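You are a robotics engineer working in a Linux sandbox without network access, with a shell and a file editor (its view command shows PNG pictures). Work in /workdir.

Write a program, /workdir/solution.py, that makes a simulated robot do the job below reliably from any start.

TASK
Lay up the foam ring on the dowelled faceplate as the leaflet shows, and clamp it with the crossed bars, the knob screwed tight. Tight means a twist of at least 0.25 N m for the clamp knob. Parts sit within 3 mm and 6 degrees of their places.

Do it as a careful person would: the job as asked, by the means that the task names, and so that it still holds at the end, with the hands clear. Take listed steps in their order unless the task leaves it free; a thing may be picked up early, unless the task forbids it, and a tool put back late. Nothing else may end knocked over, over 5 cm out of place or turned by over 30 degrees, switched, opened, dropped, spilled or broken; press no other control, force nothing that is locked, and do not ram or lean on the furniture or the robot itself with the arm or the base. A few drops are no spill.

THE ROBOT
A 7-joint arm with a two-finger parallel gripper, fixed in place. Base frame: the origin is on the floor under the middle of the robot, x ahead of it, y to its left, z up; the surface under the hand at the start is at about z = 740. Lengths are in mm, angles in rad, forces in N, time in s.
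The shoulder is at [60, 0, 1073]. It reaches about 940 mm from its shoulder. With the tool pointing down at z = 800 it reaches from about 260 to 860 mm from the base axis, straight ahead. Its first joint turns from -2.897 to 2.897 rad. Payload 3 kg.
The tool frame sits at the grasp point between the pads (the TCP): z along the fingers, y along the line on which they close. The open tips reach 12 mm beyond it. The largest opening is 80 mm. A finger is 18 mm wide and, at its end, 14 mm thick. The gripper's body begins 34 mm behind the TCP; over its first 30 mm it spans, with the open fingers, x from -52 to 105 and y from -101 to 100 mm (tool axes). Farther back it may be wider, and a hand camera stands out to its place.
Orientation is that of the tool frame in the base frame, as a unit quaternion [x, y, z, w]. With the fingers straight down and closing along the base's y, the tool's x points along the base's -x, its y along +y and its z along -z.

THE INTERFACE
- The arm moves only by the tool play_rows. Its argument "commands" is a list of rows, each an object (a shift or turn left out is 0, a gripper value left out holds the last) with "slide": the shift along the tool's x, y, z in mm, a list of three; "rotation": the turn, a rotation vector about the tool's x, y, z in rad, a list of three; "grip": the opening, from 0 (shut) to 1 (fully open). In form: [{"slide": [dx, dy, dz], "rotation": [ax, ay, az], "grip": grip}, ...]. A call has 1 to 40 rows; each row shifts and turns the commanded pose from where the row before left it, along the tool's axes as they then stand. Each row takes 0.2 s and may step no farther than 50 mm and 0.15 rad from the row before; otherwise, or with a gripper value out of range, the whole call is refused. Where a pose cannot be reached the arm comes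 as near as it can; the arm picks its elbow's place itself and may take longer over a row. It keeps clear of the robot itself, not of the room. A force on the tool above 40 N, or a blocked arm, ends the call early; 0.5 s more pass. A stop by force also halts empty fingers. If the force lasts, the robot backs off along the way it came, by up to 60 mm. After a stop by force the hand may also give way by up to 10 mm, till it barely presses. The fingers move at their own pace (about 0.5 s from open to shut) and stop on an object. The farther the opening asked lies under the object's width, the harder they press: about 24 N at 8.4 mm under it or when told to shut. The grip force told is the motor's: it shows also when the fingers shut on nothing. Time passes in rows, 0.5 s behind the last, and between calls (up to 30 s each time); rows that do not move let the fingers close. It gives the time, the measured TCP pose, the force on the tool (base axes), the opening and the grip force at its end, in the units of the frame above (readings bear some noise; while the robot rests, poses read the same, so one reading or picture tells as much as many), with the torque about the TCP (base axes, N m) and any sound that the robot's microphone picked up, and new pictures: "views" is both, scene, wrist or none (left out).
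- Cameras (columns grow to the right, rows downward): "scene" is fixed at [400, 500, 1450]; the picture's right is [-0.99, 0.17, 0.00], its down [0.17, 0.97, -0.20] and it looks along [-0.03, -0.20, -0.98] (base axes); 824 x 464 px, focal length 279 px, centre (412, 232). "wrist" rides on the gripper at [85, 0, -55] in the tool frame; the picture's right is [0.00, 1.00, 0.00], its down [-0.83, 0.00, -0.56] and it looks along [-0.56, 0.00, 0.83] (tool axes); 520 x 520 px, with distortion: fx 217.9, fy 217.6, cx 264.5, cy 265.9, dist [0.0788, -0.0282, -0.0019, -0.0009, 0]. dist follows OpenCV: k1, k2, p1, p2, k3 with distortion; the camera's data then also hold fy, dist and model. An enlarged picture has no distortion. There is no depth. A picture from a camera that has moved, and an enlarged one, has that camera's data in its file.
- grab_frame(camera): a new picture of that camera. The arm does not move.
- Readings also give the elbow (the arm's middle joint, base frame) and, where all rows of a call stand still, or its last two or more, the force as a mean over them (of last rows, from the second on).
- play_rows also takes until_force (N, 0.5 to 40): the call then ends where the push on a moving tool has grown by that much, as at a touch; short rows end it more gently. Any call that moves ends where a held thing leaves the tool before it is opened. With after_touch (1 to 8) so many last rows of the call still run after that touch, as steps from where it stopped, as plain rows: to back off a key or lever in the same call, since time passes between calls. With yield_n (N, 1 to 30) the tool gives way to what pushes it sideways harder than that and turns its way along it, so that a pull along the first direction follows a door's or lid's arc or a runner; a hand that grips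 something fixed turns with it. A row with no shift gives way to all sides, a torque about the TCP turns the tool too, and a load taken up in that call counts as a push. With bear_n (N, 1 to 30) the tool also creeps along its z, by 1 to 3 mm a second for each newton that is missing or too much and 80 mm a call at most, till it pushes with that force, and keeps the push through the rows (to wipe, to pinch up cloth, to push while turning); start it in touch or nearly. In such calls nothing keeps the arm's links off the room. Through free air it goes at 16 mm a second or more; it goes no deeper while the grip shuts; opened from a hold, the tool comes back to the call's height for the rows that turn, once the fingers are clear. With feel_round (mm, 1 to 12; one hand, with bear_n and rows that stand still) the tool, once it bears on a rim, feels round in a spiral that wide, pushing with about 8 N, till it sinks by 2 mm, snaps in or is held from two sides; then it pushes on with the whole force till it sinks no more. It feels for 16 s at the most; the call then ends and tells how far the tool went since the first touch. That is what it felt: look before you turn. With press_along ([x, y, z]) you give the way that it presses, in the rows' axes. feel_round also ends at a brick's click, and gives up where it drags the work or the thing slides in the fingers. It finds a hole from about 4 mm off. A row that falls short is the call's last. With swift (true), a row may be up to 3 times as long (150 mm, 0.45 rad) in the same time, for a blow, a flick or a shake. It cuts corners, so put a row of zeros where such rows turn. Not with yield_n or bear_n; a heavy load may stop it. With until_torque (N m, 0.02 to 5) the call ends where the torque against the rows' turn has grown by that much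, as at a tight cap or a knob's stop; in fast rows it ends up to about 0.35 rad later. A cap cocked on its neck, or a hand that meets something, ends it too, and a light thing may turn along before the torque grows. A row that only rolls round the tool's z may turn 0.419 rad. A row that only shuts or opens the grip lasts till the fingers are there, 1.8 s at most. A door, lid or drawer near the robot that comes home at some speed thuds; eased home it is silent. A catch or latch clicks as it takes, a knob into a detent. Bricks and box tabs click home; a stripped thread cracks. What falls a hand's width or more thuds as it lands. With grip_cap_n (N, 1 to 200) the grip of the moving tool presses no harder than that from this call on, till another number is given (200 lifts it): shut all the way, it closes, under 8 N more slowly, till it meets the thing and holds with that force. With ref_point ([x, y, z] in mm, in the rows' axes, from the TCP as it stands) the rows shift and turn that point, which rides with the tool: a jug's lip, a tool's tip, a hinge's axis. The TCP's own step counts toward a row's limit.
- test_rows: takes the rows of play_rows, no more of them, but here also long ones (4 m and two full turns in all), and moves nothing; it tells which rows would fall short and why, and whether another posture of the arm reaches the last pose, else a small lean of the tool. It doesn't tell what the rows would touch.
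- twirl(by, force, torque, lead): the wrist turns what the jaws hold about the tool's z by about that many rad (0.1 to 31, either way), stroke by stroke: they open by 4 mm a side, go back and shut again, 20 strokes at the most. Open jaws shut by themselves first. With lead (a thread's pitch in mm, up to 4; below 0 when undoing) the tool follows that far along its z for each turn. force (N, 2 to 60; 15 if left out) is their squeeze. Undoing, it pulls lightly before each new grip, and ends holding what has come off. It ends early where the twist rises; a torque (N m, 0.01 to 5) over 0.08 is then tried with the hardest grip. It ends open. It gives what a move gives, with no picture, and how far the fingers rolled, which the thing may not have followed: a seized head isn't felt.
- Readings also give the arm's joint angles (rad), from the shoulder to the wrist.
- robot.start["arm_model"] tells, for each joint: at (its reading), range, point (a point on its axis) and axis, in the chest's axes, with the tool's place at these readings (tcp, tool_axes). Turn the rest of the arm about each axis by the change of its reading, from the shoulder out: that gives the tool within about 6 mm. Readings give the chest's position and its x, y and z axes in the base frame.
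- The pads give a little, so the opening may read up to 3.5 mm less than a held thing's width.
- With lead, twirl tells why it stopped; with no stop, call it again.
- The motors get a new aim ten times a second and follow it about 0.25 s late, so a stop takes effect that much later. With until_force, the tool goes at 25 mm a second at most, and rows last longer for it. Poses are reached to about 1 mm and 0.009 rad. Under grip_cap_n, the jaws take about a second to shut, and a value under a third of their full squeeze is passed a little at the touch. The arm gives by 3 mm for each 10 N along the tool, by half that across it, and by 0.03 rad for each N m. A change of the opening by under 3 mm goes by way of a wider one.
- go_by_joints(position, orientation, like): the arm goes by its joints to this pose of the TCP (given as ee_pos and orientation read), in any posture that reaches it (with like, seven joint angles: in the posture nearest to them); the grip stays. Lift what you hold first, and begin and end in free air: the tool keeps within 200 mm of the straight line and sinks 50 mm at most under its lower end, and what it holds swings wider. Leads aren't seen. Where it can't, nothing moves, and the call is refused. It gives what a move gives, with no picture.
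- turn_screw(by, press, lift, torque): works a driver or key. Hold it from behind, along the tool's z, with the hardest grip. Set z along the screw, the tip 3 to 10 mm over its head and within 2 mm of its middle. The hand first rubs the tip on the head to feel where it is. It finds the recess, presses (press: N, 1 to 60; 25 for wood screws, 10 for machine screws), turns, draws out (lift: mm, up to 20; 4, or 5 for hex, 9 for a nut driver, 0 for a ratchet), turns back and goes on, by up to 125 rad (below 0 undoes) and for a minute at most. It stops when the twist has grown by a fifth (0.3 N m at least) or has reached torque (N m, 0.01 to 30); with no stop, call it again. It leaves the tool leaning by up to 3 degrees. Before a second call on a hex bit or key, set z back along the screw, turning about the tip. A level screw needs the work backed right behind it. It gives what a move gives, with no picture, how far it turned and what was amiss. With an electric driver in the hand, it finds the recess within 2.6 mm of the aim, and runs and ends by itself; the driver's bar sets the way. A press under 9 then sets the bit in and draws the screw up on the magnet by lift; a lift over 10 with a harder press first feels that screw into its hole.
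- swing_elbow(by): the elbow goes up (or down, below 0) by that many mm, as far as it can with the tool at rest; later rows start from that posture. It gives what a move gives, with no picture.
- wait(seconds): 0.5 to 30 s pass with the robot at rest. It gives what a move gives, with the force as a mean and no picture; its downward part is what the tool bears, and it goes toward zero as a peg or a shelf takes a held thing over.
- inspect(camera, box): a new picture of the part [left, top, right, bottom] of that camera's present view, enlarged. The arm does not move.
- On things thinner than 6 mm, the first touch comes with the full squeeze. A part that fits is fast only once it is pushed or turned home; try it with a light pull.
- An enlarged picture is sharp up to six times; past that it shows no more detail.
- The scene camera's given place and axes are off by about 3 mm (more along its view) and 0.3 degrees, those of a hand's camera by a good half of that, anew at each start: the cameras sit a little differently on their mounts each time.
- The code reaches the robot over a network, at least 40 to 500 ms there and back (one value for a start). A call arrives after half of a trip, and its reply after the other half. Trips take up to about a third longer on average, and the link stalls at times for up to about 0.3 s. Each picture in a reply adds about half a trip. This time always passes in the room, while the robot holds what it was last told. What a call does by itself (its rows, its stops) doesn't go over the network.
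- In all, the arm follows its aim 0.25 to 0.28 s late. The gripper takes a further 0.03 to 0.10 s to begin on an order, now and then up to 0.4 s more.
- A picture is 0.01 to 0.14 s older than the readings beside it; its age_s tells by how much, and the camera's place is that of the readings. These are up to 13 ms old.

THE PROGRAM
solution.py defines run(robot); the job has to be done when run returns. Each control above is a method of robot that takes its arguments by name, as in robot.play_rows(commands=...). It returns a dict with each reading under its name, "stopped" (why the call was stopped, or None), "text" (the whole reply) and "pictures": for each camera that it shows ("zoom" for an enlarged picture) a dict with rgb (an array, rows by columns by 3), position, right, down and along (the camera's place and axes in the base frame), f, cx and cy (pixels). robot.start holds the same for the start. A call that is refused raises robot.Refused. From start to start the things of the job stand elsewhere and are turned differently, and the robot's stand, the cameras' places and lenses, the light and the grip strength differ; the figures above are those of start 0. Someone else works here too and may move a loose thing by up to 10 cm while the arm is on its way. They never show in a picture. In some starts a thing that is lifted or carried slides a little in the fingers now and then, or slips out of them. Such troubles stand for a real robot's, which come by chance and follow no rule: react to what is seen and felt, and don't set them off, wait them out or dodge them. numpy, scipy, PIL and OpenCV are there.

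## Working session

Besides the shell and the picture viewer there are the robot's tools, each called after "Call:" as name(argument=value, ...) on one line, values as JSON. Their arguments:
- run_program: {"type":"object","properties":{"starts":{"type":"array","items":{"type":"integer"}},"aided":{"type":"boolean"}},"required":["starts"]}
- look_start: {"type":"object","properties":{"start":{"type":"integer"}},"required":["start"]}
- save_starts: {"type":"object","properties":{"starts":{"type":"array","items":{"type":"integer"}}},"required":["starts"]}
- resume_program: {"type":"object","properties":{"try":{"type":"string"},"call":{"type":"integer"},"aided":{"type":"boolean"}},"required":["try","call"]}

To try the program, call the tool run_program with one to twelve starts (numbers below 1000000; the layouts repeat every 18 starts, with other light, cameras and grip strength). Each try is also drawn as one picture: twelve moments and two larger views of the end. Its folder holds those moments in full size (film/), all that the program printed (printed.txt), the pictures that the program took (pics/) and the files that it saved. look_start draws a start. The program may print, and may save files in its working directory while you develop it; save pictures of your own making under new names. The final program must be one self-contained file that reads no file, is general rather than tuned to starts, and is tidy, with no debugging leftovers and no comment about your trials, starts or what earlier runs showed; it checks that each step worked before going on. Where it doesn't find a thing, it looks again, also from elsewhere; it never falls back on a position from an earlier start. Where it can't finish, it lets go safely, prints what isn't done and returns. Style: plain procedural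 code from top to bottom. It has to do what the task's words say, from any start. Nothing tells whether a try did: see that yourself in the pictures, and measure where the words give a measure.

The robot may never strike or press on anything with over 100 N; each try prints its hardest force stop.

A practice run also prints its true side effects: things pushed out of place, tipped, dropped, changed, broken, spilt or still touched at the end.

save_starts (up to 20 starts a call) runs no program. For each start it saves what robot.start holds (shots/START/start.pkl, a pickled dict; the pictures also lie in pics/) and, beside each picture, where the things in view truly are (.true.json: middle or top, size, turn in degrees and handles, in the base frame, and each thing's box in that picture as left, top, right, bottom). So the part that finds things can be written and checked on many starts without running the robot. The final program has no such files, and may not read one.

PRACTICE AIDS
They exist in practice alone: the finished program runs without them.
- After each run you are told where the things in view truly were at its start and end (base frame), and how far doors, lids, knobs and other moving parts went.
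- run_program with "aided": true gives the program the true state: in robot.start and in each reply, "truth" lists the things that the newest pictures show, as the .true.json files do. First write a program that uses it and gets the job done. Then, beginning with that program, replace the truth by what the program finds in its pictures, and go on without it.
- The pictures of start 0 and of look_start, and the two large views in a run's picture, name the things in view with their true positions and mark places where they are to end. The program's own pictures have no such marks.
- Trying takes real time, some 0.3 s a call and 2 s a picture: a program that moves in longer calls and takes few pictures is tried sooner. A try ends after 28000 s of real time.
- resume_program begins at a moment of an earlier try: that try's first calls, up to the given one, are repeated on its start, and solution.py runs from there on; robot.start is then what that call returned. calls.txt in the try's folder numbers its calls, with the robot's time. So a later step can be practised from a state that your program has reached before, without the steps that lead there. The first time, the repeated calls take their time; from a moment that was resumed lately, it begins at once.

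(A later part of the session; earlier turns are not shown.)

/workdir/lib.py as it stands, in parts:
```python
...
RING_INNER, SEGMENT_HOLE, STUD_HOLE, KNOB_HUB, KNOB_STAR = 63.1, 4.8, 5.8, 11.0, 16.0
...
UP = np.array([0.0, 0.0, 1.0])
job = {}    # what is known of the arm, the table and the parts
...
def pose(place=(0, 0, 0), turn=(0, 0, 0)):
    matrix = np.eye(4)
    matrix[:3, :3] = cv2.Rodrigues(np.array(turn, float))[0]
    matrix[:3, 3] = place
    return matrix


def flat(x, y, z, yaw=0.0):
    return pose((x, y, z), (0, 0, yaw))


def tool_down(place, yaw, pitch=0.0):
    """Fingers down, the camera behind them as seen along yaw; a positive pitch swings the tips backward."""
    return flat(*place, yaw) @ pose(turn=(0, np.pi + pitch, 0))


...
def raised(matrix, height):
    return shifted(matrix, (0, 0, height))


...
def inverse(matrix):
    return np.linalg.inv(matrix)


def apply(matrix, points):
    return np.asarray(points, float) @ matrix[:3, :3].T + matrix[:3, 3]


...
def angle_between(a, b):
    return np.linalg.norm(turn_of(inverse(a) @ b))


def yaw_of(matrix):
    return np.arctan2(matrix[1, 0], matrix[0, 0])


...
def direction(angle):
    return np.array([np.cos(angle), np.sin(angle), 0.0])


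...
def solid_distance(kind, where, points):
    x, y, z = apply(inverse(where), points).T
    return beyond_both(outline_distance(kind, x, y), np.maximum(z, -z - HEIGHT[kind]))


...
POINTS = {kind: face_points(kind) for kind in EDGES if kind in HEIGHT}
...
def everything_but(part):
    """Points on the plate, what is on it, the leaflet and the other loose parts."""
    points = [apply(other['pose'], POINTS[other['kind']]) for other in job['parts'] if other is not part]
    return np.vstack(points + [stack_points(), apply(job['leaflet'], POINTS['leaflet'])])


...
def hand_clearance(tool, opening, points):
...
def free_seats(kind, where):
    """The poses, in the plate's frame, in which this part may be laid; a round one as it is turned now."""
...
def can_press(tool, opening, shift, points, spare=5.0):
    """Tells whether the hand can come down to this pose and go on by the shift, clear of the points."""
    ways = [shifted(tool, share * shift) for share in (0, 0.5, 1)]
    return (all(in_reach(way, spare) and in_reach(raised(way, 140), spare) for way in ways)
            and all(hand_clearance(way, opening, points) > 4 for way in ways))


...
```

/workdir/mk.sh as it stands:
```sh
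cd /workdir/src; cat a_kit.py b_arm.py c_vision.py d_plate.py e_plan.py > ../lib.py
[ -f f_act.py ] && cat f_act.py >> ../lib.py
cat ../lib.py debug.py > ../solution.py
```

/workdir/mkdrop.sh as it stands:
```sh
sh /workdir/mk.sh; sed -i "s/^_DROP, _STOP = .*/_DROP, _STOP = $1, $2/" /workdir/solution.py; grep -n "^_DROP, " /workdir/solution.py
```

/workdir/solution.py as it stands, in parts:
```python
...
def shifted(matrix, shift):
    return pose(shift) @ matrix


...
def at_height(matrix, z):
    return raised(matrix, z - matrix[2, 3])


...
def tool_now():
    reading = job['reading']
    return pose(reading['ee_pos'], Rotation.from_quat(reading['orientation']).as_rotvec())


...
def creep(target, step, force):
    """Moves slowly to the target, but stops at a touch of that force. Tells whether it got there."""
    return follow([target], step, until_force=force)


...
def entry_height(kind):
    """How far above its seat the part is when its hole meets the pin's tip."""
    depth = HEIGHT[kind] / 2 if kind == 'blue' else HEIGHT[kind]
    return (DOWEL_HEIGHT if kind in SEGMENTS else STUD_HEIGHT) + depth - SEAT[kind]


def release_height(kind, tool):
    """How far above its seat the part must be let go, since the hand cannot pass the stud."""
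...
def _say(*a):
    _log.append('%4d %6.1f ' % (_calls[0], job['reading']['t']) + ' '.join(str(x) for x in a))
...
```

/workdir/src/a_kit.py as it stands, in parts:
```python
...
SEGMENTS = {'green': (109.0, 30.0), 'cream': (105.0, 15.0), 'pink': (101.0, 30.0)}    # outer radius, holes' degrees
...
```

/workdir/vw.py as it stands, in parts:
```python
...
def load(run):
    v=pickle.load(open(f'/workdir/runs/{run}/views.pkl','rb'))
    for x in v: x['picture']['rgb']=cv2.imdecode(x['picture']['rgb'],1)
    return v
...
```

```bash
cd /workdir; cat h8.py; cat h7.py | head -60; cat > hook_hang.py <<'EOF'

_lower = lower_onto_pins
def lower_onto_pins(kind, tool, outward):
    if kind not in SEGMENTS:
        return _lower(kind, tool, outward)
    return _lower(kind, tool, -1.5 * outward)
EOF
sed -n 1,200p src/c_vision.py
```

```text
import pickle,sys,time,numpy as np,collections
from lib import *
L=pickle.load(open('layouts.pkl','rb'))
C=collections.Counter(); T=collections.defaultdict(float)
for i in map(int,sys.argv[1:]):
    plate,parts=L[i]
    job.update(table=740.,plate=plate,leaflet=plate@flat(285,0,-21),placed=[('prop',flat(0,0,75))],parts=[])
    for kind in SEGMENTS:
        seats=free_seats(kind,np.eye(4)); base=list(job['placed'])
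        for seat in seats:
            job['placed']=base+[(kind,s) for s in seats if s is not seat]
            hung=raised(plate@seat,22)
            for aside in (0.35,):
                t0=time.time()
                r=next(hook_poses(kind,hung,10*direction(yaw_of(hung)+aside),everything_but(None)),None); C[kind,'hung',r is not None and round(lean_of(r),2)]+=1
                T[kind,'hung']=max(T[kind,'hung'],time.time()-t0)
                for s in seats:
                    if s is not seat and angle_between(s,seat)<2:
                        where=plate@s; side=np.sign(yaw_of(inverse(seat)@s))
                        others = np.vstack([everything_but(None), apply(hung, POINTS[kind])])
                        others = others[solid_distance(kind, where, others) > 0.5]
                        t0=time.time()
                        r=next(hook_poses(kind,where,10*direction(yaw_of(where)+aside*side),others),None); C[kind,'nb',r is not None and round(lean_of(r),2)]+=1
                        T[kind,'nb']=max(T[kind,'nb'],time.time()-t0)
        job['placed']=base+[(kind,s) for s in seats]
for k in sorted(C.items()): print(k)
print(dict(T))
import pickle,sys,time,numpy as np,collections
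from lib import *
L=pickle.load(open('layouts.pkl','rb'))
def hook_poses(where, angles, points):
    tilts = sorted(itertools.product((0.0, 0.25, -0.25, 0.42, -0.42), repeat=2), key=lambda tilt: np.hypot(*tilt))
    for (roll, pitch), angle, turn, side in itertools.product(tilts, angles, np.arange(12) * np.pi / 6, (1, -1)):
        tip = where @ tool_down((RING_INNER - 15) * direction(angle) - 9 * UP, angle + turn, pitch)
        tool = tip @ pose(turn=(roll, 0, 0)) @ pose((0, side * 47, -12))
        if can_press(tool, 80.0, 0 * UP, points):
            yield tool, (roll, pitch, angle, round(np.degrees(turn)), side)
def test(layouts):
  C=collections.Counter()
  for i in layouts:
    plate,parts=L[i]
    job.update(table=740.,plate=plate,leaflet=plate@flat(285,0,-21),placed=[('prop',flat(0,0,75))],parts=[])
    out=[]; t0=time.time()
    for kind in SEGMENTS:
        seats=free_seats(kind,np.eye(4)); base=list(job['placed'])
        for hung in seats:
            job['placed']=base+[(kind,s) for s in seats if s is not hung]
            pts=np.vstack([everything_but(None), apply(raised(plate@hung,22),POINTS[kind])])
            pts=pts[(pts[:,2]>plate[2,3]+SEAT[kind]-45)]
            r=next(hook_poses(raised(plate@hung,22),(0,0.3,-0.3),pts),None); C[kind,'hung',r is not None]+=1; out.append((kind[0],r and r[1]))
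            for s in seats:
                if s is not hung and angle_between(s,hung)<2:
                    sd=np.sign(yaw_of(inverse(s)@hung))
                    r=next(hook_poses(plate@s,(0.3*sd,0,0.45*sd),pts),None); C[kind,'nb',r is not None]+=1
        job['placed']=base+[(kind,s) for s in seats]
    print(i,'r %.0f'%polar(plate[:3,3])[0],out,round(time.time()-t0),flush=True)
  print(sorted(C.items()))
test(map(int,sys.argv[1:]))
# ---------------------------------------------------------------- pictures

def make_view(picture, on_hand):
    """An undistorted picture with its camera, its colour gradients and the mask of what the hand leaves free."""
    placed = pose(picture['position'])
    placed[:3, :3] = Rotation.from_matrix(np.c_[picture['right'], picture['down'], picture['along']]).as_matrix()
    rgb = np.asarray(picture['rgb'], np.float32)
    smooth = cv2.GaussianBlur(rgb / np.median(rgb), (0, 0), 0.8)
    view = dict(given=placed, camera=placed @ job['mount'] if on_hand else placed, f=picture['f'],
                centre=np.array([picture['cx'], picture['cy']]) - 0.5,
                log=np.log(cv2.GaussianBlur(rgb, (0, 0), 0.7) + 3),
                dx=cv2.Sobel(smooth, cv2.CV_32F, 1, 0) / 8, dy=cv2.Sobel(smooth, cv2.CV_32F, 0, 1) / 8,
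                free=np.zeros(rgb.shape[:2], np.float32), solids=placed_parts())
    view['noise'] = max(0.003, float(np.median(np.linalg.norm(view['dx'], axis=2))))
    view['free'][2:-2, 2:-2] = 1
    if on_hand:
        view['free'][max(0, int(picture['cy'] + 0.78 * picture['f'])):] = 0
        for low, high in finger_boxes(job['reading']['opening']):
            pixels = project(view, apply(tool_now(), corners(np.subtract(low, 1), np.add(high, 1))))[0]
            cv2.fillConvexPoly(view['free'], cv2.convexHull(np.round(pixels).astype(np.int32)), 0)
    return view


def take_view(points=None):
    """A picture from the hand's camera, enlarged to these points."""
    box = [0, 0, 520, 520]
    if points is not None:
        seen = (apply(inverse(tool_now()), points) - CAMERA_PLACE) @ CAMERA_AXES.T
        pixels = np.clip(265 + 222 * seen[:, :2] / np.maximum(seen[:, 2:], 10), 0, (520, 455))
        half = np.clip(np.ptp(pixels, axis=0).max() / 2 + 8, 45, 260)
        centre = np.clip((pixels.min(0) + pixels.max(0)) / 2, half, 520 - half)
        box = [int(v) for v in (*(centre - half), *(centre + half))]
    return make_view(job['robot'].inspect(camera='wrist', box=box)['pictures']['zoom'], True)


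def surroundings(kind, where, margin):
    points = apply(where, EDGES[kind][::5, :3])
    return np.vstack([points + shift for shift in margin * np.vstack([np.eye(3)[:2], -np.eye(3)[:2]])])


def project(view, points, camera=None):
    camera = view['camera'] if camera is None else camera
    seen = (points - camera[:3, 3]) @ camera[:3, :3]
    depth = np.maximum(seen[..., 2], 1.0)
    return view['centre'] + view['f'] * seen[..., :2] / depth[..., None], depth


def eye_of(view):
    return view['camera'][:3, 3]


def along_ray(eye, points, z):
    """Where the lines of sight through these points meet the level plane at z."""
    return eye + (points - eye) * (z - eye[2]) / (points[..., 2:] - eye[2])


def sample(image, pixels):
    pixels = np.clip(pixels, -9, 9999).astype(np.float32)
    return cv2.remap(image, pixels[..., 0], pixels[..., 1], cv2.INTER_LINEAR)


def on_plane(view, image, grid, z):
    """The image as it lies on the level plane at z, at the grid's points."""
    return sample(image, project(view, np.dstack([grid, np.full(grid.shape[:2], z)]))[0])


def make_grid(centre, half, cell):
    steps = np.arange(-np.ceil(half / cell), np.ceil(half / cell) + 1) * cell
    return np.stack(np.meshgrid(centre[0] + steps, centre[1] + steps), -1)


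# ---------------------------------------------------------------- fitting a shape to the edges in a picture

def open_edges(view, kind, where):
    """The shape's edge samples that none of the picture's solids hides. The knob's sides count only from the side."""
    edges, eye = EDGES[kind], apply(inverse(where), eye_of(view))
    if kind == 'knob' and abs(eye[2]) > 0.45 * np.linalg.norm(eye):
        edges = edges[edges[:, 11] != 0]
    points = apply(where, edges[:, :3])
    sight = eye_of(view) - points
    rays = points + sight / np.linalg.norm(sight, axis=1)[:, None] * np.arange(3.0, 130, 4)[:, None, None]
    hidden = np.zeros(len(points), bool)
    for other, place in view['solids']:
        hidden |= (solid_distance(other, place, rays) < 0.5).any(1)
    return edges[~hidden]


def match_edges(view, edges, where, span):
    """For each visible sample of the edges: the picture's best edge within span mm, and how far off it lies."""
    if len(edges) < 8:
        return None
    axes = where[:3, :3].T
    points = apply(where, edges[:, :3])
    sight = eye_of(view) - points
    sight /= np.linalg.norm(sight, axis=1)[:, None]
    side, cap = (edges[:, 6:9] @ axes * sight).sum(1), (edges[:, 9:12] @ axes * sight).sum(1)
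    facing = np.where(edges[:, 11] == 0, np.abs(side) < 0.066, np.maximum(side, cap) > 0.1)
    pixels, depth = project(view, points)
    seen = facing & (depth > 15) & (sample(view['free'], pixels[None])[0] > 0.9)
    if seen.sum() < 8:
        return None
    pixels, scale = pixels[seen], view['f'] / depth[seen]
    along = project(view, points[seen] + 0.2 * edges[seen, 3:6] @ axes)[0] - pixels
    along /= np.linalg.norm(along, axis=1)[:, None] + 1e-9
    across = np.c_[-along[:, 1], along[:, 0]]
    reach = np.maximum(span * scale, 1.5)
    steps = np.linspace(-1, 1, 2 * int(np.clip(reach.max(), 8, 40)) + 1)
    probes = pixels[:, None] + across[:, None] * (reach[:, None] * steps)[..., None]
    dx, dy = sample(view['dx'], probes), sample(view['dy'], probes)
    slope = [np.linalg.norm(dx * d[:, :1, None] + dy * d[:, 1:, None], axis=2) for d in (across, along)]
    strength = (slope[0] - 0.7 * slope[1]) * sample(view['free'], probes)
    peaks = (strength[:, 1:-1] >= strength[:, :-2]) & (strength[:, 1:-1] >= strength[:, 2:])
    best = 1 + np.argmax(peaks * np.sqrt(np.maximum(strength[:, 1:-1], 0)) * np.exp(-steps[1:-1] ** 2), axis=1)
    row = np.arange(len(best))
    before, peak, after = (strength[row, best + i] for i in (-1, 0, 1))
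    between = np.clip((after - before) / (2 * (2 * peak - before - after) + 1e-9), -0.5, 0.5)
    off = (steps[best] + between * (steps[1] - steps[0])) * reach
    found = peaks[row, best - 1] & (peak > 2.5 * view['noise'])
    return dict(seen=seen, points=edges[seen, :3][found], pixels=(pixels + across * off[:, None])[found],
                across=across[found], spread=np.maximum(0.35 * span * scale, 0.5)[found],
                agrees=found & (np.abs(off) < np.maximum(0.6 * scale, 0.9)))


def edge_misfit(view, match, where, camera=None):
    pixels = project(view, apply(where, match['points']), camera)[0]
    return ((pixels - match['pixels']) * match['across']).sum(1) / match['spread']


def robust_solve(misfit, values, leeway):
    """A few steps of least squares that ignore outliers; each value is held to zero within its leeway."""
    free = np.flatnonzero(leeway)
    nudges = np.eye(len(values))[free] * leeway * 1e-3
    values = values.copy()
    for _ in range(3):
        errors = misfit(values)
        slopes = np.array([(misfit(values + nudge) - errors) / 1e-3 for nudge in nudges])
        weighted = slopes / (1 + errors ** 2)
        step = np.linalg.solve(weighted @ slopes.T + np.eye(len(free)), weighted @ errors + values[free] / leeway[free])
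        values[free] -= step * leeway[free]
    return values


def fit_shape(view, kind, guess, leeway, spans=SPANS):
    """Fits the pose, free by leeway (shifts and turns, z up). Gives it with the share of edges met."""
    before, values, where = flat(*middle(kind, guess), yaw_of(guess)), np.zeros(6), guess
    after, edges = inverse(before) @ guess, open_edges(view, kind, guess)
    for span in spans:
        match = match_edges(view, edges, where, span)
        if match is None or len(match['points']) < 8:
            return where, 0.0
        values = robust_solve(lambda v: edge_misfit(view, match, before @ pose(v[:3], v[3:]) @ after),
                              values, np.array(leeway, float))
        where = before @ pose(values[:3], values[3:]) @ after
    return where, edges_met(view, kind, where)


def edges_met(view, kind, where):
    match = match_edges(view, open_edges(view, kind, where), where, 1.0)
    least = 0.25 * np.count_nonzero(EDGES[kind][:, 11])
    return 0.0 if match is None else match['agrees'].sum() / max(len(match['agrees']), least)


def fit_lying(view, kind, guess, spans=SPANS):
    """Fits a loose part at the guess's height and tilt and, unless it is plainly upright on the table, also freed."""
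    where, met = fit_shape(view, kind, guess, (10, 10, 0, 0, 0, 0.2), spans)
    if kind == 'knob' and met < 0.85:
        other, other_met = fit_shape(view, kind, turned_over(eye_of(view), where), (10, 10, 0, 0, 0, 0.2), spans)
        if other_met > met + 0.08:
            where, met = other, other_met
    if not is_plain_upright(kind, where) or kind not in ROUNDS and 0.3 < met < 0.85:
        other, other_met = fit_shape(view, kind, where, (8, 8, 4, 0.15, 0.15, 0.15), spans)
        if other_met > met + 0.08 and above_table(kind, other) > -5:
            where, met = other, other_met
    return where, met


def turned_over(eye, knob):
    """The knob's pose the other way up, with its star on the same line of sight."""
    other = knob @ pose((0, 0, -HEIGHT['knob']), (np.pi, 0, 0))
    stars = [apply(where, (0, 0, -KNOB_STAR / 2)) for where in (knob, other)]
    return shifted(other, along_ray(eye, stars[0], stars[1][2]) - stars[1])


def rolled_over(kind, where):
    """For a bar, its poses on each of its other three long faces, at rest on the same level."""
    axis = pose((0, 0, -HEIGHT[kind] / 2))
    poses = [where @ axis @ pose(turn=(quarter * np.pi / 2, 0, 0)) @ inverse(axis) for quarter in (1, 2, 3)]
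    return [raised(other, above_table(kind, where) - above_table(kind, other)) for other in poses if kind in BARS]


# ---------------------------------------------------------------- finding things

def grey_of(view, grid):
    """The table's colour: the median of the duller half of what lies at the grid's points."""
    colours = on_plane(view, view['log'], grid, job['table'])[on_plane(view, view['free'], grid, job['table']) > 0.9]
    tint = np.linalg.norm(colours - colours.mean(1, keepdims=True), axis=1)
    return np.median(colours[tint <= np.median(tint)], axis=0)


def colour_map(view, kind, grey):
```

```bash
cd /workdir; sed -n 200,410p src/c_vision.py; cat src/d_plate.py
```

```text
def colour_map(view, kind, grey):
    """For each pixel, from 0 to 1: how much it looks like this kind of part."""
    colours = view['log'] - grey
    red, blue = colours[..., 0] - colours[..., 1], colours[..., 2] - colours[..., 1]
    saturation = np.hypot(red, blue)
    if kind == 'knob':
        return np.clip((-0.4 - colours.mean(2)) / 0.25, 0, 1) * np.clip((0.35 - saturation) / 0.1, 0, 1)
    if kind == 'washer':
        return np.clip((0.2 - saturation) / 0.05, 0, 1) * np.clip((colours.mean(2) + 0.7) / 0.2, 0, 1)
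    hue, least, most = COLOURS[kind]
    off_hue = np.abs((np.degrees(np.arctan2(blue, red)) - hue + 180) % 360 - 180)
    width = 20 if kind in ('plain', 'prop', 'plate') else 30
    in_range = np.minimum(saturation / least - 0.8, 1.2 - saturation / most) / 0.25
    return np.clip(np.minimum((width - off_hue) / 8, in_range), 0, 1)


def best_places(score, count, least, window):
    peaks = np.argwhere((score == ndimage.maximum_filter(score, window)) & (score > least))
    return sorted(map(tuple, peaks), key=lambda index: -score[index])[:count]


def outline_guesses(view, kind, colour, grid, bottom, top):
    """Poses at which the part's outline fits the patches that have its colour both at its top and at its foot."""
    cell = grid[0, 1, 0] - grid[0, 0, 0]
    free = np.minimum(on_plane(view, view['free'], grid, top), on_plane(view, view['free'], grid, bottom + 3))
    filled = np.minimum(on_plane(view, colour, grid, top), on_plane(view, colour, grid, bottom + 3))
    filled = filled * free + 0.25 * (1 - free)
    patch = make_grid((0, 0), (ROUNDS.get(kind) or (120 if kind == 'plate' else 100)) + 15, cell)
    turns = np.radians(np.arange(0, 360 if kind in SEGMENTS else 180 if kind in BARS else 1, 5))
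    scores = []
    for turn in turns:
        own = patch @ flat(0, 0, 0, turn)[:2, :2] + own_middle(kind)[:2]
        distance = outline_distance(kind, own[..., 0], own[..., 1])
        inside, border = distance < -1, (distance > 2) & (distance < 14)
        scores.append(cv2.filter2D(filled, -1, (inside / inside.sum() - border / border.sum()).astype(np.float32)))
    scores = np.array(scores)
    return [flat(*grid[index], top, turns[scores[:, index[0], index[1]].argmax()]) @ pose(-own_middle(kind))
            for index in best_places(scores.max(0), 6, 0.4, int(50 / cell))]


def ring_guesses(view, kind, centre, half, top):
    """Poses at which the picture shows the round part's rim with the hole inside it."""
    grid = make_grid(centre, half, 1.25)
    shade = cv2.GaussianBlur(on_plane(view, view['log'].mean(2), grid, top), (0, 0), 0.7)
    dx, dy = cv2.Sobel(shade, cv2.CV_32F, 1, 0) / 8, cv2.Sobel(shade, cv2.CV_32F, 0, 1) / 8
    score = on_plane(view, view['free'], grid, top)
    for radius in (ROUNDS[kind], STUD_HOLE):
        total = np.zeros_like(shade)
        for angle in np.arange(24) * np.pi / 12:
            x, y, _ = direction(angle).astype(np.float32)
            slope = np.clip(np.abs(dx * x + dy * y) - 0.7 * np.abs(dy * x - dx * y), 0, 0.03) / 0.03
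            total += np.roll(slope, (-round(radius * y / 1.25), -round(radius * x / 1.25)), (0, 1))
        score = score * total / 24
    return [flat(*grid[index], top) for index in best_places(score, 8, 0.12, 15)]


def colour_share(view, kind, colour, where):
    """How much of the visible top face, or of a toppled part's core, has the part's colour."""
    own = make_grid(own_middle(kind), 100 if kind not in ROUNDS else 20, 4.0).reshape(-1, 2)
    own = own[(outline_distance(kind, *own.T) < -3) & (np.hypot(*own.T) > 8)]
    depth = HEIGHT[kind] * np.resize((0.3, 0.5, 0.7), len(own)) * is_toppled(kind, where)
    pixels = project(view, apply(where, np.c_[own, -depth]))[0][None]
    free = sample(view['free'], pixels)
    return (sample(colour, pixels) * free).sum() / max(free.sum(), 0.6 * len(own))


def looks_right(view, kind, colour, where, least=0.6):
    """Tells whether the part's colour fills it. The glossy knob may mirror the light; then its edges must tell."""
    return colour_share(view, kind, colour, where) > least or kind == 'knob' and edges_met(view, kind, where) > 0.75


def is_in_dark_stretch(view, colour, place):
    """Tells whether the knob's colour goes on round this place, as on the floor beyond the table."""
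    ring = project(view, arc_edge(place, 55, 40)[:, :3])[0][None]
    return sample(colour * view['free'], ring).sum() > 0.15 * sample(view['free'], ring).sum()


def is_behind_leaflet(view, place):
    if job['leaflet'] is None:
        return False
    ends = apply(inverse(job['leaflet']), [eye_of(view), place])
    behind = ends[:, 0] - LEAFLET_SLOPE * ends[:, 2]
    return behind[1] > 0 and abs(np.interp(0, behind, ends[:, 1])) < LEAFLET_HALF + 5


def is_open_table(view, place):
    """Tells whether the picture shows the table at this place, rather than the plate or the leaflet."""
    return not is_behind_leaflet(view, place) and not is_over_plate(place, 5) and polar(place)[0] < 1000


def overlap(kind, a, b):
    """Tells whether these two poses of a part take up much the same room."""
    return np.mean(solid_distance(kind, a, apply(b, POINTS[kind])) < 6) > 0.3


def upright_guesses(view, kind, colour, centre, half, level):
    """Rough poses of parts of this kind that stand upright at that level."""
    guesses, top = [], level + HEIGHT[kind]
    if kind in ('washer', 'knob'):
        guesses += ring_guesses(view, kind, centre, half, top)
    if kind != 'washer':
        guesses += outline_guesses(view, kind, colour, make_grid(centre, half, 3.0), level, top)
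    return guesses


def is_look_alike(view, kind, points):
    """Tells whether the picture shows a known loose part of this kind's colour at most of these points."""
    for part in job['parts']:
        if COLOURS.get(part['kind'], part['kind']) == COLOURS.get(kind, kind):
            on_top = along_ray(eye_of(view), points, part['pose'][2, 3])
            if np.mean(solid_distance(part['kind'], part['pose'], on_top) < 8) > 0.7:
                return True
    return False


def ways_to_lie(kind):
    """How the part may lie after a fall, as (roll, pitch)."""
    if kind in ROUNDS:
        return [(0, pitch) for pitch in ((0.8, np.pi / 2, np.pi) if kind == 'knob' else (0.4, 0.8, 1.2, np.pi / 2))]
    turns = [(0.25, 0), (0, 0.25), (0.5, 0), (0, 0.5), (0.5, 0.5), (0.5, -0.5), (0, 1.0)]
    turns.append((np.pi / 2, 0) if kind in BARS else (0, np.pi / 2))
    return [(sign * roll, sign * pitch) for roll, pitch in turns for sign in (-1, 1)]


def levels_near(place):
    """The heights at which a part may have come to rest round this place."""
    tops = {job['table'] + 23 * round((where[2, 3] - job['table']) / 23) for _, where in solids_near(place)}
    return sorted(tops | {job['table']})


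def tilted_guesses(view, kind, colour, centre, half):
    """Rough poses at which the part, toppled or leaning on something, fits the patches of its colour."""
    own = POINTS[kind].mean(0)
    grid, size = make_grid(centre, half, 3.0), np.linalg.norm(POINTS[kind] - own, axis=1).max()
    filled = ndimage.grey_closing(on_plane(view, colour * view['free'], grid, job['table'] + 20), 5)
    patches = cv2.GaussianBlur(filled, (0, 0), size / 8) - cv2.GaussianBlur(filled, (0, 0), size / 2)
    guesses = []
    for index in best_places(patches, 8, 0.15, int(size / 3)):
        place, fits = np.r_[grid[index], job['table'] + 20], []
        if (is_look_alike(view, kind, place[None]) or is_behind_leaflet(view, place)
                or kind == 'knob' and is_in_dark_stretch(view, colour, place)):
            continue
        yaws = np.arange(24) * np.pi / 12
        for (roll, pitch), yaw, level in itertools.product(ways_to_lie(kind), yaws, levels_near(place)):
            turned = flat(0, 0, 0, yaw) @ pose(turn=(roll, pitch, 0)) @ pose(-own)
            guess = shifted(turned, along_ray(eye_of(view), place, level - apply(turned, POINTS[kind])[:, 2].min()))
            if colour_share(view, kind, colour, guess) > 0.6:
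                fits.append(fit_shape(dict(view, solids=[]), kind, guess, (10, 10, 0, 0, 0, 0.2), (10, 5, 2.5)))
        guesses += [where for where, _ in sorted(fits, key=lambda fit: -fit[1])[:15]]
    return guesses


def could_rest(kind, where):
    """Tells whether the part so placed is neither sunk into another thing nor, beside the plate, in the air."""
    points, place = apply(where, POINTS[kind]), middle(kind, where)
    gaps = points[:, 2] - job['table']
    for solid in solids_near(place):
        gaps = np.minimum(gaps, solid_distance(*solid, points))
    return np.mean(gaps < -5) < 0.05 and (gaps.min() < 5 or is_over_plate(place, 20)) and within_table(place) > -150


def fallen_fits(view, kind, colour, centre, half):
    """Fits, as (pose, share of edges met), of a part that has fallen on its side, on another part or on the plate."""
    guesses = tilted_guesses(view, kind, colour, centre, half)
    for level in {job['table'] + 23, job['plate'][2, 3] + DOWEL_HEIGHT, *levels_near(job['plate'][:3, 3])}:
        for guess in upright_guesses(view, kind, colour, centre, half, level):
            guesses += [guess] + rolled_over(kind, guess)
    fits = [fit_lying(dict(view, solids=solids_near(middle(kind, guess))), kind, guess, (9,) + SPANS)
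            for guess in guesses]
    return [(where, met - 0.06) for where, met in fits
            if met > 0.66 and could_rest(kind, where) and not is_look_alike(view, kind, apply(where, POINTS[kind]))
            and not is_behind_leaflet(view, middle(kind, where)) and looks_right(view, kind, colour, where)
            and sum(apart(kind, where, mirage) < 6 for mirage in job['mirages']) < 2]


def find_parts(view, kind, centre, half, fallen):
    """The poses of the loose parts of this kind within half of the centre, if asked also of a fallen one."""
    colour = colour_map(view, kind, job['grey'])
    fits = [fit_lying(view, kind, guess) for guess in upright_guesses(view, kind, colour, centre, half, job['table'])]
    fits = [(where, met) for where, met in fits if is_open_table(view, middle(kind, where))]
    if fallen:
        fits += sorted(fallen_fits(view, kind, colour, centre, half), key=lambda fit: -fit[1])[:1]
    found = []
    for where, met in sorted(fits, key=lambda fit: -fit[1]):
        if met > 0.6 and looks_right(view, kind, colour, where) and not any(overlap(kind, where, b) for b in found):
            found.append(where)
    return found


def find_leaflet(view):
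    """Finds the leaflet's foot, a long straight step up to white, and turns the plate's frame to point its x there."""
    own = np.stack(np.meshgrid(np.arange(210.0, 420, 2), np.arange(-440.0, 441, 4)), -1)
    best, plates = 0.2, [job['plate'] @ flat(0, 0, 0, quarter * np.pi / 2) for quarter in range(4)]
    for plate, skew in itertools.product(plates, np.linspace(-0.08, 0.08, 17)):
        if plate[:3, 0] @ direction(polar(plate[:3, 3])[1]) < 0:
            continue
        frame = plate @ flat(0, 0, -PLATE_HEIGHT, skew)
        grid = own @ frame[:2, :2].T + frame[:2, 3]
        colours = on_plane(view, view['log'], grid, job['table']) - job['grey']
        free, light = on_plane(view, view['free'], grid, job['table']), colours.mean(2)
        white = (np.ptp(colours, axis=2) < 0.2) & (light > 0.1)
        step = np.clip((light[:, 5:] - light[:, :-5]) / 0.15, 0, 1) * white[:, 5:]
        plain = np.linalg.norm(colours[:, 5:] - colours[:, :-5], axis=2) < 0.1
        score = ndimage.uniform_filter1d((step - 0.5 * plain) * free[:, 5:] * free[:, :-5], int(LEAFLET_HALF / 2), 0,
                                         mode='constant')
        if score.max() > best:
            row, column = np.unravel_index(score.argmax(), score.shape)
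            best, job['plate'], job['leaflet'] = score.max(), plate, frame @ pose((*own[row, column + 2], 0))


# ---------------------------------------------------------------- the faceplate and the table

def plate_guesses(view):
    grid = make_grid((300, 0), 800, 6.0)
    near = grid[np.hypot(*(grid - (500, 0)).transpose(2, 0, 1)) < 600][None, ::5]
    colour = colour_map(view, 'plate', grey_of(view, near))
    top = job['table'] + PLATE_HEIGHT
    return [guess for guess in outline_guesses(view, 'plate', colour, grid, top - 8, top)
            if 300 < polar(guess[:3, 3])[0] < 750]


def plate_stand(plate, turn, pitch, distance, aside):
    """The pose for looking at the plate with the wrist turned and pitched so, from that far off and that far aside."""
    tool = tool_down((0, 0, 0), polar(plate[:3, 3])[1] + turn, pitch)
    focus = CAMERA_PLACE + np.array([aside, -0.15 * distance, distance]) @ CAMERA_AXES
    return shifted(tool, plate[:3, 3] + 70 * UP - apply(tool, focus))


def fit_plate(view, guess):
    """Fits the plate by its rim, and then its turn by the dowels' tips."""
    rim = fit_shape(view, 'rim', guess, (30, 30, 10, 0, 0, 0), WIDE_SPANS)[0]
    shade = view['log'][..., 1]
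    turns = np.radians(np.arange(-45, 45, 0.5))
    tips = np.array([apply(rim @ flat(0, 0, 0, turn), np.c_[DOWELS, np.full(8, DOWEL_HEIGHT)]) for turn in turns])
    light = cv2.GaussianBlur(shade, (0, 0), 4) - cv2.GaussianBlur(shade, (0, 0), 9)
    score = np.minimum(sample(light, project(view, tips)[0]), 0.15).sum(1)
    fits = [fit_shape(view, 'plate', rim @ flat(0, 0, 0, turns[index]), (3, 3, 4, 0.01, 0.01, 0.05), FINE_SPANS)
            for index in best_places(score, 4, -9, 7)]
    where = max(fits, key=lambda fit: fit[1])[0]
    return where, edges_met(view, 'tips', where)


def calibrate(views, fits):
    """Solves for the plate's pose and the camera's seat on its mount, from views all round the plate."""
    first = flat(*fits[0][:3, 3], yaw_of(fits[0]))
    values = np.zeros(10)
    for span in (2.0, 1.2, 0.8):
        matches = [match_edges(view, EDGES['plate'], fit, span) for view, fit in zip(views, fits)]

        def misfit(v):
            plate, mount = first @ flat(*v[:4]), pose(v[4:7], v[7:])
            return np.concatenate([edge_misfit(view, match, plate, view['given'] @ mount)
                                   for view, match in zip(views, matches)])

        for _ in range(4):
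            values = robust_solve(misfit, values, np.array([20, 20, 20, 0.1, 1.5, 1.5, 2, 0.002, 0.002, 0.002]))
    job['plate'], job['mount'] = first @ flat(*values[:4]), pose(values[4:7], values[7:])
    job['table'] = job['plate'][2, 3] - PLATE_HEIGHT
    for view in views:
        view['camera'] = view['given'] @ job['mount']
    return min(edges_met(view, 'tips', job['plate']) for view in views)


def measure_plate(guess):
    views, fits = [], []
    for stand in PLATE_STANDS:
        go_to(plate_stand(guess, *stand), opening=80)
        view = take_view(surroundings('plate', guess, 20))
        where, met = fit_plate(view, guess)
        if met > 0.5:
            views.append(view)
            fits.append(where)
            guess = flat(*where[:3, 3], yaw_of(where))
        elif not views:
            return False
    if len(views) < 5 or calibrate(views, fits) < 0.5:
        return False
    ring = arc_edge(job['plate'][:3, 3], PLATE_RADIUS + 25, 200)[None, :, :2]
    job['grey'] = np.median([grey_of(view, ring) for view in views], axis=0)
    return True


def look_over(place, height):
    """A wide picture of the table round this place, from about that height."""
    radius, azimuth = polar(place)
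    tool = np.clip(radius - 0.25 * height + 70, 400, 660) * direction(azimuth) + SHOULDER
    go_to(tool_down((*tool[:2], job['table'] + height - 70), azimuth, 0.2), opening=80)
    return take_view()


def locate_plate():
    """Finds the plate in the scene camera's picture, or else by looking round with the hand's camera."""
    for azimuth in (None, 0.0, 0.8, -0.8, None):
        if azimuth is None:
            view = make_view(job['robot'].grab_frame(camera='scene')['pictures']['scene'], False)
        else:
            view = look_over(SHOULDER + 500 * direction(azimuth), 430)
        if any(measure_plate(guess) for guess in plate_guesses(view)[:2]):
            return True
    return False


def follow_plate():
    """Looks whether the plate is where it was, and measures it anew if not. Tells whether its place is known."""
    before = job['plate']
    view = look_over(before[:3, 3], 330)
    if edges_met(view, 'plate', before) > 0.5:
        return True
    fits = [fit_shape(view, 'rim', shifted(before, (x, y, 0)), (30, 30, 0, 0, 0, 0), WIDE_SPANS)
            for x, y in itertools.product(range(-120, 121, 20), repeat=2)]
    if not measure_plate(max(fits, key=lambda fit: fit[1])[0]):
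        return False
    turned = [job['plate'] @ flat(0, 0, 0, quarter * np.pi / 2) for quarter in range(4)]
    job['plate'] = min(turned, key=lambda plate: angle_between(plate, before))
    return True


def update_kind(view, kind, centre, half):
    eye, known = eye_of(view), [part for part in job['parts'] if part['kind'] == kind]
    for where in find_parts(view, kind, centre, half, is_lost(kind)):
        same = next((part for part in known if overlap(kind, part['pose'], where)), None)
        if same is None:
            job['parts'].append(dict(kind=kind, failures=0, pose=where, seen_from=eye))
        elif is_plain_upright(kind, same['pose']) or edges_met(view, kind, where) > edges_met(view, kind, same['pose']):
            same.update(pose=where, seen_from=eye)
    for part in known:
        points = apply(part['pose'], EDGES[kind][:, :3])
        in_sight = sample(view['free'], project(view, points)[0][None]).mean() > 0.85
        gone = not looks_right(view, kind, colour_map(view, kind, job['grey']), part['pose'], 0.5)
        if part['seen_from'] is not eye and in_sight and (gone or edges_met(view, kind, part['pose']) < 0.3):
            forget(part)


def update_parts(view, centre, half):
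    """Brings the list of loose parts up to date with what this picture shows round the centre."""
    for kind in kinds_left():
        was_lost = is_lost(kind)
        update_kind(view, kind, centre, half)
        if is_lost(kind) and not was_lost:
            update_kind(view, kind, centre, half)


def survey(enough):
    """Looks over the table, from high up and then from nearer, till enough() holds."""
    places = [(90, 0, 420), (90, 400, 420), (90, -400, 420)]
    places += [(ahead, side, 300) for ahead in (200, -40) for side in (0, 270, -270, 520, -520)]
    for ahead, side, height in places:
        place = apply(job['plate'], (ahead, side, 0))
        view = look_over(place, height)
        if job['leaflet'] is None and side == 0:
            find_leaflet(view)
        update_parts(view, place, 0.95 * height)
        if enough():
            return True
    return False
```

```bash
cd /workdir; cat > h9.py <<'EOF'
import pickle,sys,time,numpy as np,collections
from lib import *
L=pickle.load(open('layouts.pkl','rb'))
def hook_poses2(kind, where, shift, points):
    points, own = points[points[:, 2] > where[2, 3] - 45], apply(where, POINTS[kind])
    tilts = sorted(itertools.product((0.0, 0.25, -0.25, 0.42, -0.42), repeat=2), key=np.linalg.norm)
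    for (roll, pitch), angle in itertools.product(tilts, (0.0, 0.25, -0.25, 0.45, -0.45)):
        spot = (RING_INNER - 15) * direction(angle) - 9 * UP
        tools = [(turn,side,where @ tool_down(spot, angle + turn, pitch) @ pose(turn=(roll, 0, 0)) @ pose((0, side, -12)))
                 for turn in np.arange(12) * np.pi / 6 for side in (47, -47)]
        for turn,side,tool in tools:
            if can_press(tool, 80.0, shift, points) and hand_clearance(tool, 80.0, own) > 3:
                yield (roll,pitch,angle,round(np.degrees(turn)),side)
for i in map(int,sys.argv[1:]):
    plate,parts=L[i]
    job.update(table=740.,plate=plate,leaflet=plate@flat(285,0,-21),placed=[('prop',flat(0,0,75))],parts=[])
    for kind in ('green','cream'):
        seats=free_seats(kind,np.eye(4)); base=list(job['placed'])
        for seat in seats[:2]:
            job['placed']=base+[(kind,s) for s in seats if s is not seat]
            hung=raised(plate@seat,22)
            for s in seats:
                if s is not seat and angle_between(s,seat)<2 and kind=='cream':
                    where=plate@s; side=np.sign(yaw_of(inverse(seat)@s))
                    others = np.vstack([everything_but(None), apply(hung, POINTS[kind])])
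                    others = others[solid_distance(kind, where, others) > 0.5]
                    for d in (10,6):
                        t0=time.time()
                        print(i,kind,side,d,next(hook_poses2(kind,where,d*direction(yaw_of(where)+0.35*side),others),None),round(time.time()-t0,1),flush=True)
        job['placed']=base+[(kind,s) for s in seats]
EOF
sh mk.sh; timeout 500 python3 h9.py 0 5
```

```text
0 cream 1.0 10 (0.42, 0.0, -0.25, 30, -47) 3.9
0 cream 1.0 6 (0.25, 0.0, 0.0, 30, -47) 1.0
0 cream -1.0 10 None 7.7
0 cream -1.0 6 (0.25, 0.0, 0.0, 150, -47) 1.1
0 cream -1.0 10 (-0.42, 0.0, 0.25, 330, 47) 4.4
0 cream -1.0 6 (0.25, 0.0, 0.0, 150, -47) 1.0
0 cream 1.0 10 (0.42, 0.0, -0.25, 30, -47) 3.6
0 cream 1.0 6 (0.25, 0.0, 0.0, 30, -47) 1.0
5 cream 1.0 10 (0.42, 0.0, -0.25, 30, -47) 3.9
5 cream 1.0 6 (0.25, 0.0, 0.0, 30, -47) 1.1
5 cream -1.0 10 None 8.8
5 cream -1.0 6 (0.25, 0.0, 0.0, 150, -47) 1.1
5 cream -1.0 10 (-0.42, 0.0, 0.25, 330, 47) 4.2
5 cream -1.0 6 (0.25, 0.0, 0.0, 150, -47) 1.1
5 cream 1.0 10 (0.42, 0.0, -0.25, 30, -47) 3.9
5 cream 1.0 6 (0.25, 0.0, 0.0, 30, -47) 1.1
```

```bash
cd /workdir; python3 - <<'EOF'
s=open('src/e_plan.py').read()
s=s.replace("if can_press(tool, 80.0, shift, points) and hand_clearance(tool, 80.0, own) > 3:","if can_press(tool, 80.0, 0.6 * shift, points) and hand_clearance(tool, 80.0, own) > 3:")
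open('src/e_plan.py','w').write(s)
EOF
cat > hook_hang.py <<'EOF'

_lower = lower_onto_pins
def lower_onto_pins(kind, tool, outward):
    if kind not in SEGMENTS:
        return _lower(kind, tool, outward)
    yaw = np.arctan2(outward[1], outward[0])
    k = int(np.floor((yaw - yaw_of(job['plate']) + 0.3) % (2 * np.pi) / (np.pi / 2)))
    s = (-1) ** k
    entry, end = tool[2, 3] + entry_height(kind), tool[2, 3] + release_height(kind, tool)
    creep(at_height(tool, entry - 6), 1.5, 4)
    if tool_now()[2, 3] > entry - 4:
        return _lower(kind, tool, outward)
    c = job['plate'][:3, 3] + 78 * direction(yaw)
    bent = pose(c) @ flat(0, 0, 0, s * (0.03 if kind == 'cream' else 0.015)) @ pose(-c) @ tool
    bent = shifted(bent, 1.3 * direction(yaw + s * 3 * np.pi / 4))
    creep(at_height(bent, end), 2.0, 8)
    _say('PROVOKE', kind, k, 'z above end %.1f' % (tool_now()[2, 3] - end))
    return True
EOF
sh mkdrop.sh "[]" 13; cat hook_hang.py >> solution.py; python3 h8.py 0 7
```

```text
1902:_DROP, _STOP = [], 13
(('cream', 'hung', np.float64(0.0)), 8)
(('cream', 'nb', np.float64(0.25)), 16)
(('green', 'hung', np.float64(0.25)), 8)
(('green', 'nb', False), 16)
(('pink', 'hung', np.float64(0.0)), 8)
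(('pink', 'nb', np.float64(0.0)), 16)
{('green', 'hung'): 0.893394947052002, ('green', 'nb'): 2.6518361568450928, ('cream', 'hung'): 0.05703425407409668, ('cream', 'nb'): 1.307849407196045, ('pink', 'hung'): 0.012064695358276367, ('pink', 'nb'): 0.024602651596069336}
```

Call:
run_program(starts=[126,127,128])

```text
start 126: the program ran to its end; ended at 687 s after 376 calls; force stops 3, the hardest at 40 N; side effects: none; picture: runs/042_start126/film.png
truly, at the start (base frame, mm): green foam segment middle [352.0, 443.0, 752.0], turned 0.0 degrees; green foam segment middle [553.0, 540.0, 752.0], turned -1.0 degrees; green foam segment middle [310.0, -194.0, 752.0], turned 85.0 degrees; green foam segment middle [538.0, 75.0, 752.0], turned -179.0 degrees; cream foam segment middle [350.0, 530.0, 752.0], turned 2.0 degrees; cream foam segment middle [559.0, 643.0, 752.0], turned -13.0 degrees; cream foam segment middle [361.0, 90.0, 752.0], turned 179.0 degrees; cream foam segment middle [535.0, -10.0, 752.0], turned 179.0 degrees; pink foam segment middle [367.0, 639.0, 752.0], turned -17.0 degrees; pink foam segment middle [530.0, 436.0, 752.0], turned 3.0 degrees; pink foam segment middle [369.0, -9.0, 752.0], turned 176.0 degrees; pink foam segment middle [449.0, -88.0, 752.0], turned 178.0 degrees; centre prop middle [673.0, 355.0, 777.0], turned -169.0 degrees; plain clamp bar middle [414.0, 787.0, 750.0], turned -176.0 degrees; blue clamp bar middle [573.0, -245.0, 750.0], turned -82.0 degrees; thick washer middle [584.0, 148.0, 745.0], turned -115.0 degrees
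truly, at the end (base frame, mm): green foam segment middle [365.0, 206.0, 774.0], turned 135.0 degrees; green foam segment middle [475.0, 314.0, 774.0], turned -45.0 degrees; green foam segment middle [366.0, 314.0, 774.0], turned 45.0 degrees; green foam segment middle [475.0, 205.0, 774.0], turned -135.0 degrees; cream foam segment middle [420.0, 335.0, 799.0], turned 0.0 degrees; cream foam segment middle [344.0, 260.0, 799.0], turned 90.0 degrees; cream foam segment middle [420.0, 184.0, 799.0], turned -180.0 degrees; cream foam segment middle [496.0, 260.0, 799.0], turned -90.0 degrees; pink foam segment middle [472.0, 312.0, 824.0], turned -45.0 degrees; pink foam segment middle [368.0, 312.0, 824.0], turned 45.0 degrees; pink foam segment middle [368.0, 208.0, 824.0], turned 135.0 degrees; pink foam segment middle [472.0, 208.0, 824.0], turned -135.0 degrees; centre prop middle [421.0, 261.0, 799.0], turned -79.0 degrees; plain clamp bar middle [414.0, 787.0, 750.0], turned -176.0 degrees; blue clamp bar middle [573.0, -245.0, 750.0], turned -82.0 degrees; thick washer middle [584.0, 148.0, 745.0], turned -115.0 degrees
Not done: plain, blue, washer, knob
cpu 94 views 77 placed 13

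start 127: the program ran to its end; ended at 522 s after 318 calls; force stops 0; side effects: none; picture: runs/042_start127/film.png
truly, at the start (base frame, mm): green foam segment middle [172.0, 521.0, 752.0], turned 57.0 degrees; green foam segment middle [265.0, 745.0, 752.0], turned 41.0 degrees; green foam segment middle [573.0, 154.0, 752.0], turned -138.0 degrees; green foam segment middle [581.0, 400.0, 752.0], turned -136.0 degrees; cream foam segment middle [120.0, 608.0, 752.0], turned 44.0 degrees; cream foam segment middle [149.0, 790.0, 752.0], turned -112.0 degrees; cream foam segment middle [445.0, 279.0, 752.0], turned -144.0 degrees; cream foam segment middle [684.0, 342.0, 752.0], turned 74.0 degrees; pink foam segment middle [27.0, 639.0, 752.0], turned 50.0 degrees; pink foam segment middle [323.0, 658.0, 752.0], turned 48.0 degrees; pink foam segment middle [495.0, 198.0, 752.0], turned -135.0 degrees; pink foam segment middle [797.0, 113.0, 752.0], turned 43.0 degrees; centre prop middle [494.0, 631.0, 777.0], turned 64.0 degrees; plain clamp bar middle [-75.0, 762.0, 750.0], turned -71.0 degrees; blue clamp bar middle [682.0, 152.0, 750.0], turned 45.0 degrees; thick washer middle [449.0, 581.0, 745.0], turned -96.0 degrees
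truly, at the end (base frame, mm): green foam segment middle [360.0, 369.0, 774.0], turned 180.0 degrees; green foam segment middle [283.0, 445.0, 774.0], turned 90.0 degrees; green foam segment middle [437.0, 446.0, 774.0], turned -90.0 degrees; green foam segment middle [360.0, 523.0, 774.0], turned 0.0 degrees; cream foam segment middle [414.0, 393.0, 799.0], turned -136.0 degrees; cream foam segment middle [307.0, 392.0, 799.0], turned 135.0 degrees; cream foam segment middle [415.0, 499.0, 799.0], turned -45.0 degrees; cream foam segment middle [307.0, 498.0, 799.0], turned 44.0 degrees; pink foam segment middle [287.0, 445.0, 824.0], turned 90.0 degrees; pink foam segment middle [360.0, 518.0, 824.0], turned 0.0 degrees; pink foam segment middle [434.0, 445.0, 824.0], turned -90.0 degrees; pink foam segment middle [360.0, 372.0, 824.0], turned 180.0 degrees; centre prop middle [361.0, 445.0, 799.0], turned 154.0 degrees; plain clamp bar middle [-75.0, 762.0, 750.0], turned -71.0 degrees; thick washer middle [449.0, 581.0, 745.0], turned -96.0 degrees; clamp knob middle [572.0, 543.0, 754.0], turned 20.0 degrees
Not done: plain, blue, washer, knob
cpu 42 views 65 placed 13

start 128: the program ran to its end; ended at 775 s after 414 calls; force stops 0; side effects: none; picture: runs/042_start128/film.png
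truly, at the start (base frame, mm): green foam segment middle [598.0, 43.0, 752.0], turned -47.0 degrees; green foam segment middle [800.0, -58.0, 752.0], turned -46.0 degrees; green foam segment middle [235.0, -383.0, 752.0], turned 134.0 degrees; green foam segment middle [454.0, -353.0, 752.0], turned 134.0 degrees; cream foam segment middle [655.0, 124.0, 752.0], turned -44.0 degrees; cream foam segment middle [846.0, 30.0, 752.0], turned 140.0 degrees; cream foam segment middle [340.0, -221.0, 752.0], turned 132.0 degrees; cream foam segment middle [397.0, -418.0, 752.0], turned 135.0 degrees; pink foam segment middle [884.0, 257.0, 752.0], turned 140.0 degrees; pink foam segment middle [729.0, -125.0, 752.0], turned -47.0 degrees; pink foam segment middle [277.0, -288.0, 752.0], turned 136.0 degrees; pink foam segment middle [341.0, -620.0, 752.0], turned 19.0 degrees; centre prop middle [671.0, -286.0, 777.0], turned -141.0 degrees; plain clamp bar middle [842.0, 139.0, 750.0], turned -44.0 degrees; blue clamp bar middle [111.0, -474.0, 750.0], turned 95.0 degrees; thick washer middle [486.0, -531.0, 745.0], turned 17.0 degrees
truly, at the end (base frame, mm): green foam segment middle [517.0, -226.0, 774.0], turned -180.0 degrees; green foam segment middle [517.0, -71.0, 774.0], turned 0.0 degrees; green foam segment middle [594.0, -149.0, 774.0], turned -90.0 degrees; green foam segment middle [440.0, -149.0, 774.0], turned 90.0 degrees; cream foam segment middle [463.0, -202.0, 799.0], turned 135.0 degrees; cream foam segment middle [570.0, -95.0, 799.0], turned -45.0 degrees; cream foam segment middle [464.0, -95.0, 799.0], turned 45.0 degrees; cream foam segment middle [570.0, -201.0, 799.0], turned -135.0 degrees; pink foam segment middle [589.0, -148.0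, 824.0], turned -90.0 degrees; pink foam segment middle [516.0, -75.0, 824.0], turned 0.0 degrees; pink foam segment middle [516.0, -222.0, 824.0], turned -180.0 degrees; pink foam segment middle [443.0, -149.0, 824.0], turned 90.0 degrees; centre prop middle [516.0, -149.0, 799.0], turned -96.0 degrees; plain clamp bar middle [842.0, 139.0, 750.0], turned -44.0 degrees; blue clamp bar middle [111.0, -474.0, 750.0], turned 95.0 degrees; thick washer middle [486.0, -531.0, 745.0], turned 17.0 degrees
Not done: plain, blue, washer, knob
cpu 63 views 80 placed 13
```

```bash
cd /workdir; for r in 126 127 128; do echo == $r; grep -E "PROVOKE|PULL|DRAG|SETTLE|NOT SEATED|SHORT|HEARD|SLID|PUT BACK|FELL" runs/042_start$r/log.txt | cut -c1-200; done
```

```text
== 126
  31   69.5 fit_held SLID prop shift [-3.32 -0.53  0.23] turn [-0.18  0.82  0.41] met 0.79
  58  114.5 PROVOKE green 3 z above end 1.2
  79  145.7 PROVOKE green 1 z above end -0.3
  99  174.8 PROVOKE green 2 z above end 1.1
 123  206.3 PROVOKE green 0 z above end 0.8
 144  235.6 PROVOKE cream 2 z above end 0.1
 171  300.1 PROVOKE cream 1 z above end 0.0
 191  328.7 PROVOKE cream 0 z above end -0.9
 200  351.4 follow SHORT z 779.7 err [-0.12 -0.98  7.01] rot [-1.11 -2.6   1.26] F [-0.7, -0.7, 2.6] | stopped in row 9: the force on the tool passed its
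 201  353.1 follow SHORT z 777.4 err [-42.2  43.2  -1.3] rot [-0.75  1.85 -0.  ] F [-0.1, -0.8, -0.4] | stopped in row 6: the force on the tool passed its
 210  382.5 follow SHORT z 777.4 err [-0.3 10.2  1.1] rot [-1.49  3.72 -2.6 ] F [0.2, 0.0, -0.3] | stopped in row 8: the force on the tool passed its
 238  439.1 PROVOKE cream 3 z above end -0.1
 247  451.6 is_seated NOT SEATED
 253  472.0 pull_outward PULL True z 812 aside -0.35
 260  489.3 pull_outward PULL True z 812 aside 0.35
 267  504.2 pull_outward PULL True z 834 aside -0.00
 273  513.3 is_seated NOT SEATED
 278  530.7 drag_outward DRAG aside -0.35
 284  548.5 drag_outward DRAG aside 0.35
 290  567.1 drag_outward DRAG aside -0.00
 291  567.1 settle SETTLE True
 308  590.7 PROVOKE pink 1 z above end -0.1
 329  623.7 PROVOKE pink 2 z above end 0.0
 351  654.8 PROVOKE pink 3 z above end 0.4
 371  682.7 PROVOKE pink 0 z above end 0.2
== 127
  59  119.6 PROVOKE green 3 z above end 1.2
  86  182.0 PROVOKE green 1 z above end 0.0
 108  213.0 PROVOKE green 2 z above end 0.6
 131  249.9 PROVOKE green 0 z above end 0.5
 153  284.3 PROVOKE cream 0 z above end 0.9
 178  319.8 PROVOKE cream 2 z above end 1.5
 198  354.0 PROVOKE cream 3 z above end 0.5
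 223  387.1 PROVOKE cream 1 z above end 1.6
 243  416.9 PROVOKE pink 1 z above end -0.6
 268  453.7 PROVOKE pink 2 z above end -0.0
 288  484.3 PROVOKE pink 0 z above end -0.2
 313  516.9 PROVOKE pink 3 z above end 1.2
== 128
  59  113.3 PROVOKE green 1 z above end -0.7
  79  145.8 PROVOKE green 3 z above end 0.6
 100  175.5 PROVOKE green 2 z above end 0.2
 129  241.5 PROVOKE green 0 z above end 0.2
 144  262.3 fit_held SLID cream shift [-0.51  0.66  3.67] turn [ 0.3  -0.43 -0.1 ] met 0.99
 151  273.6 PROVOKE cream 2 z above end -0.4
 171  306.0 PROVOKE cream 1 z above end 0.4
 191  336.6 PROVOKE cream 3 z above end 0.5
 212  369.1 PROVOKE cream 0 z above end -0.6
 221  382.8 is_seated NOT SEATED
 227  399.1 pull_outward PULL True z 812 aside 0.35
 234  416.7 pull_outward PULL True z 812 aside -0.35
 241  431.6 pull_outward PULL True z 834 aside -0.00
 247  440.5 is_seated NOT SEATED
 252  460.2 drag_outward DRAG aside 0.35
 258  478.1 drag_outward DRAG aside -0.35
 264  494.0 drag_outward DRAG aside -0.00
 270  503.8 is_seated NOT SEATED
 276  519.8 pull_outward PULL True z 812 aside 0.00
 283  537.3 pull_outward PULL True z 812 aside -0.00
 290  552.4 pull_outward PULL True z 834 aside -0.00
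 296  561.7 is_seated NOT SEATED
 301  581.7 drag_outward DRAG aside 0.00
 307  599.2 drag_outward DRAG aside -0.00
 313  618.3 drag_outward DRAG aside -0.00
 314  618.3 settle SETTLE True
 333  644.9 PROVOKE pink 3 z above end 0.1
 355  673.2 PROVOKE pink 1 z above end -0.2
 370  695.1 fit_held SLID pink shift [-0.39 -0.93  5.09] turn [-0.07 -0.24 -0.74] met 0.93
 378  708.3 PROVOKE pink 2 z above end 0.2
 409  770.5 PROVOKE pink 0 z above end 0.2
```

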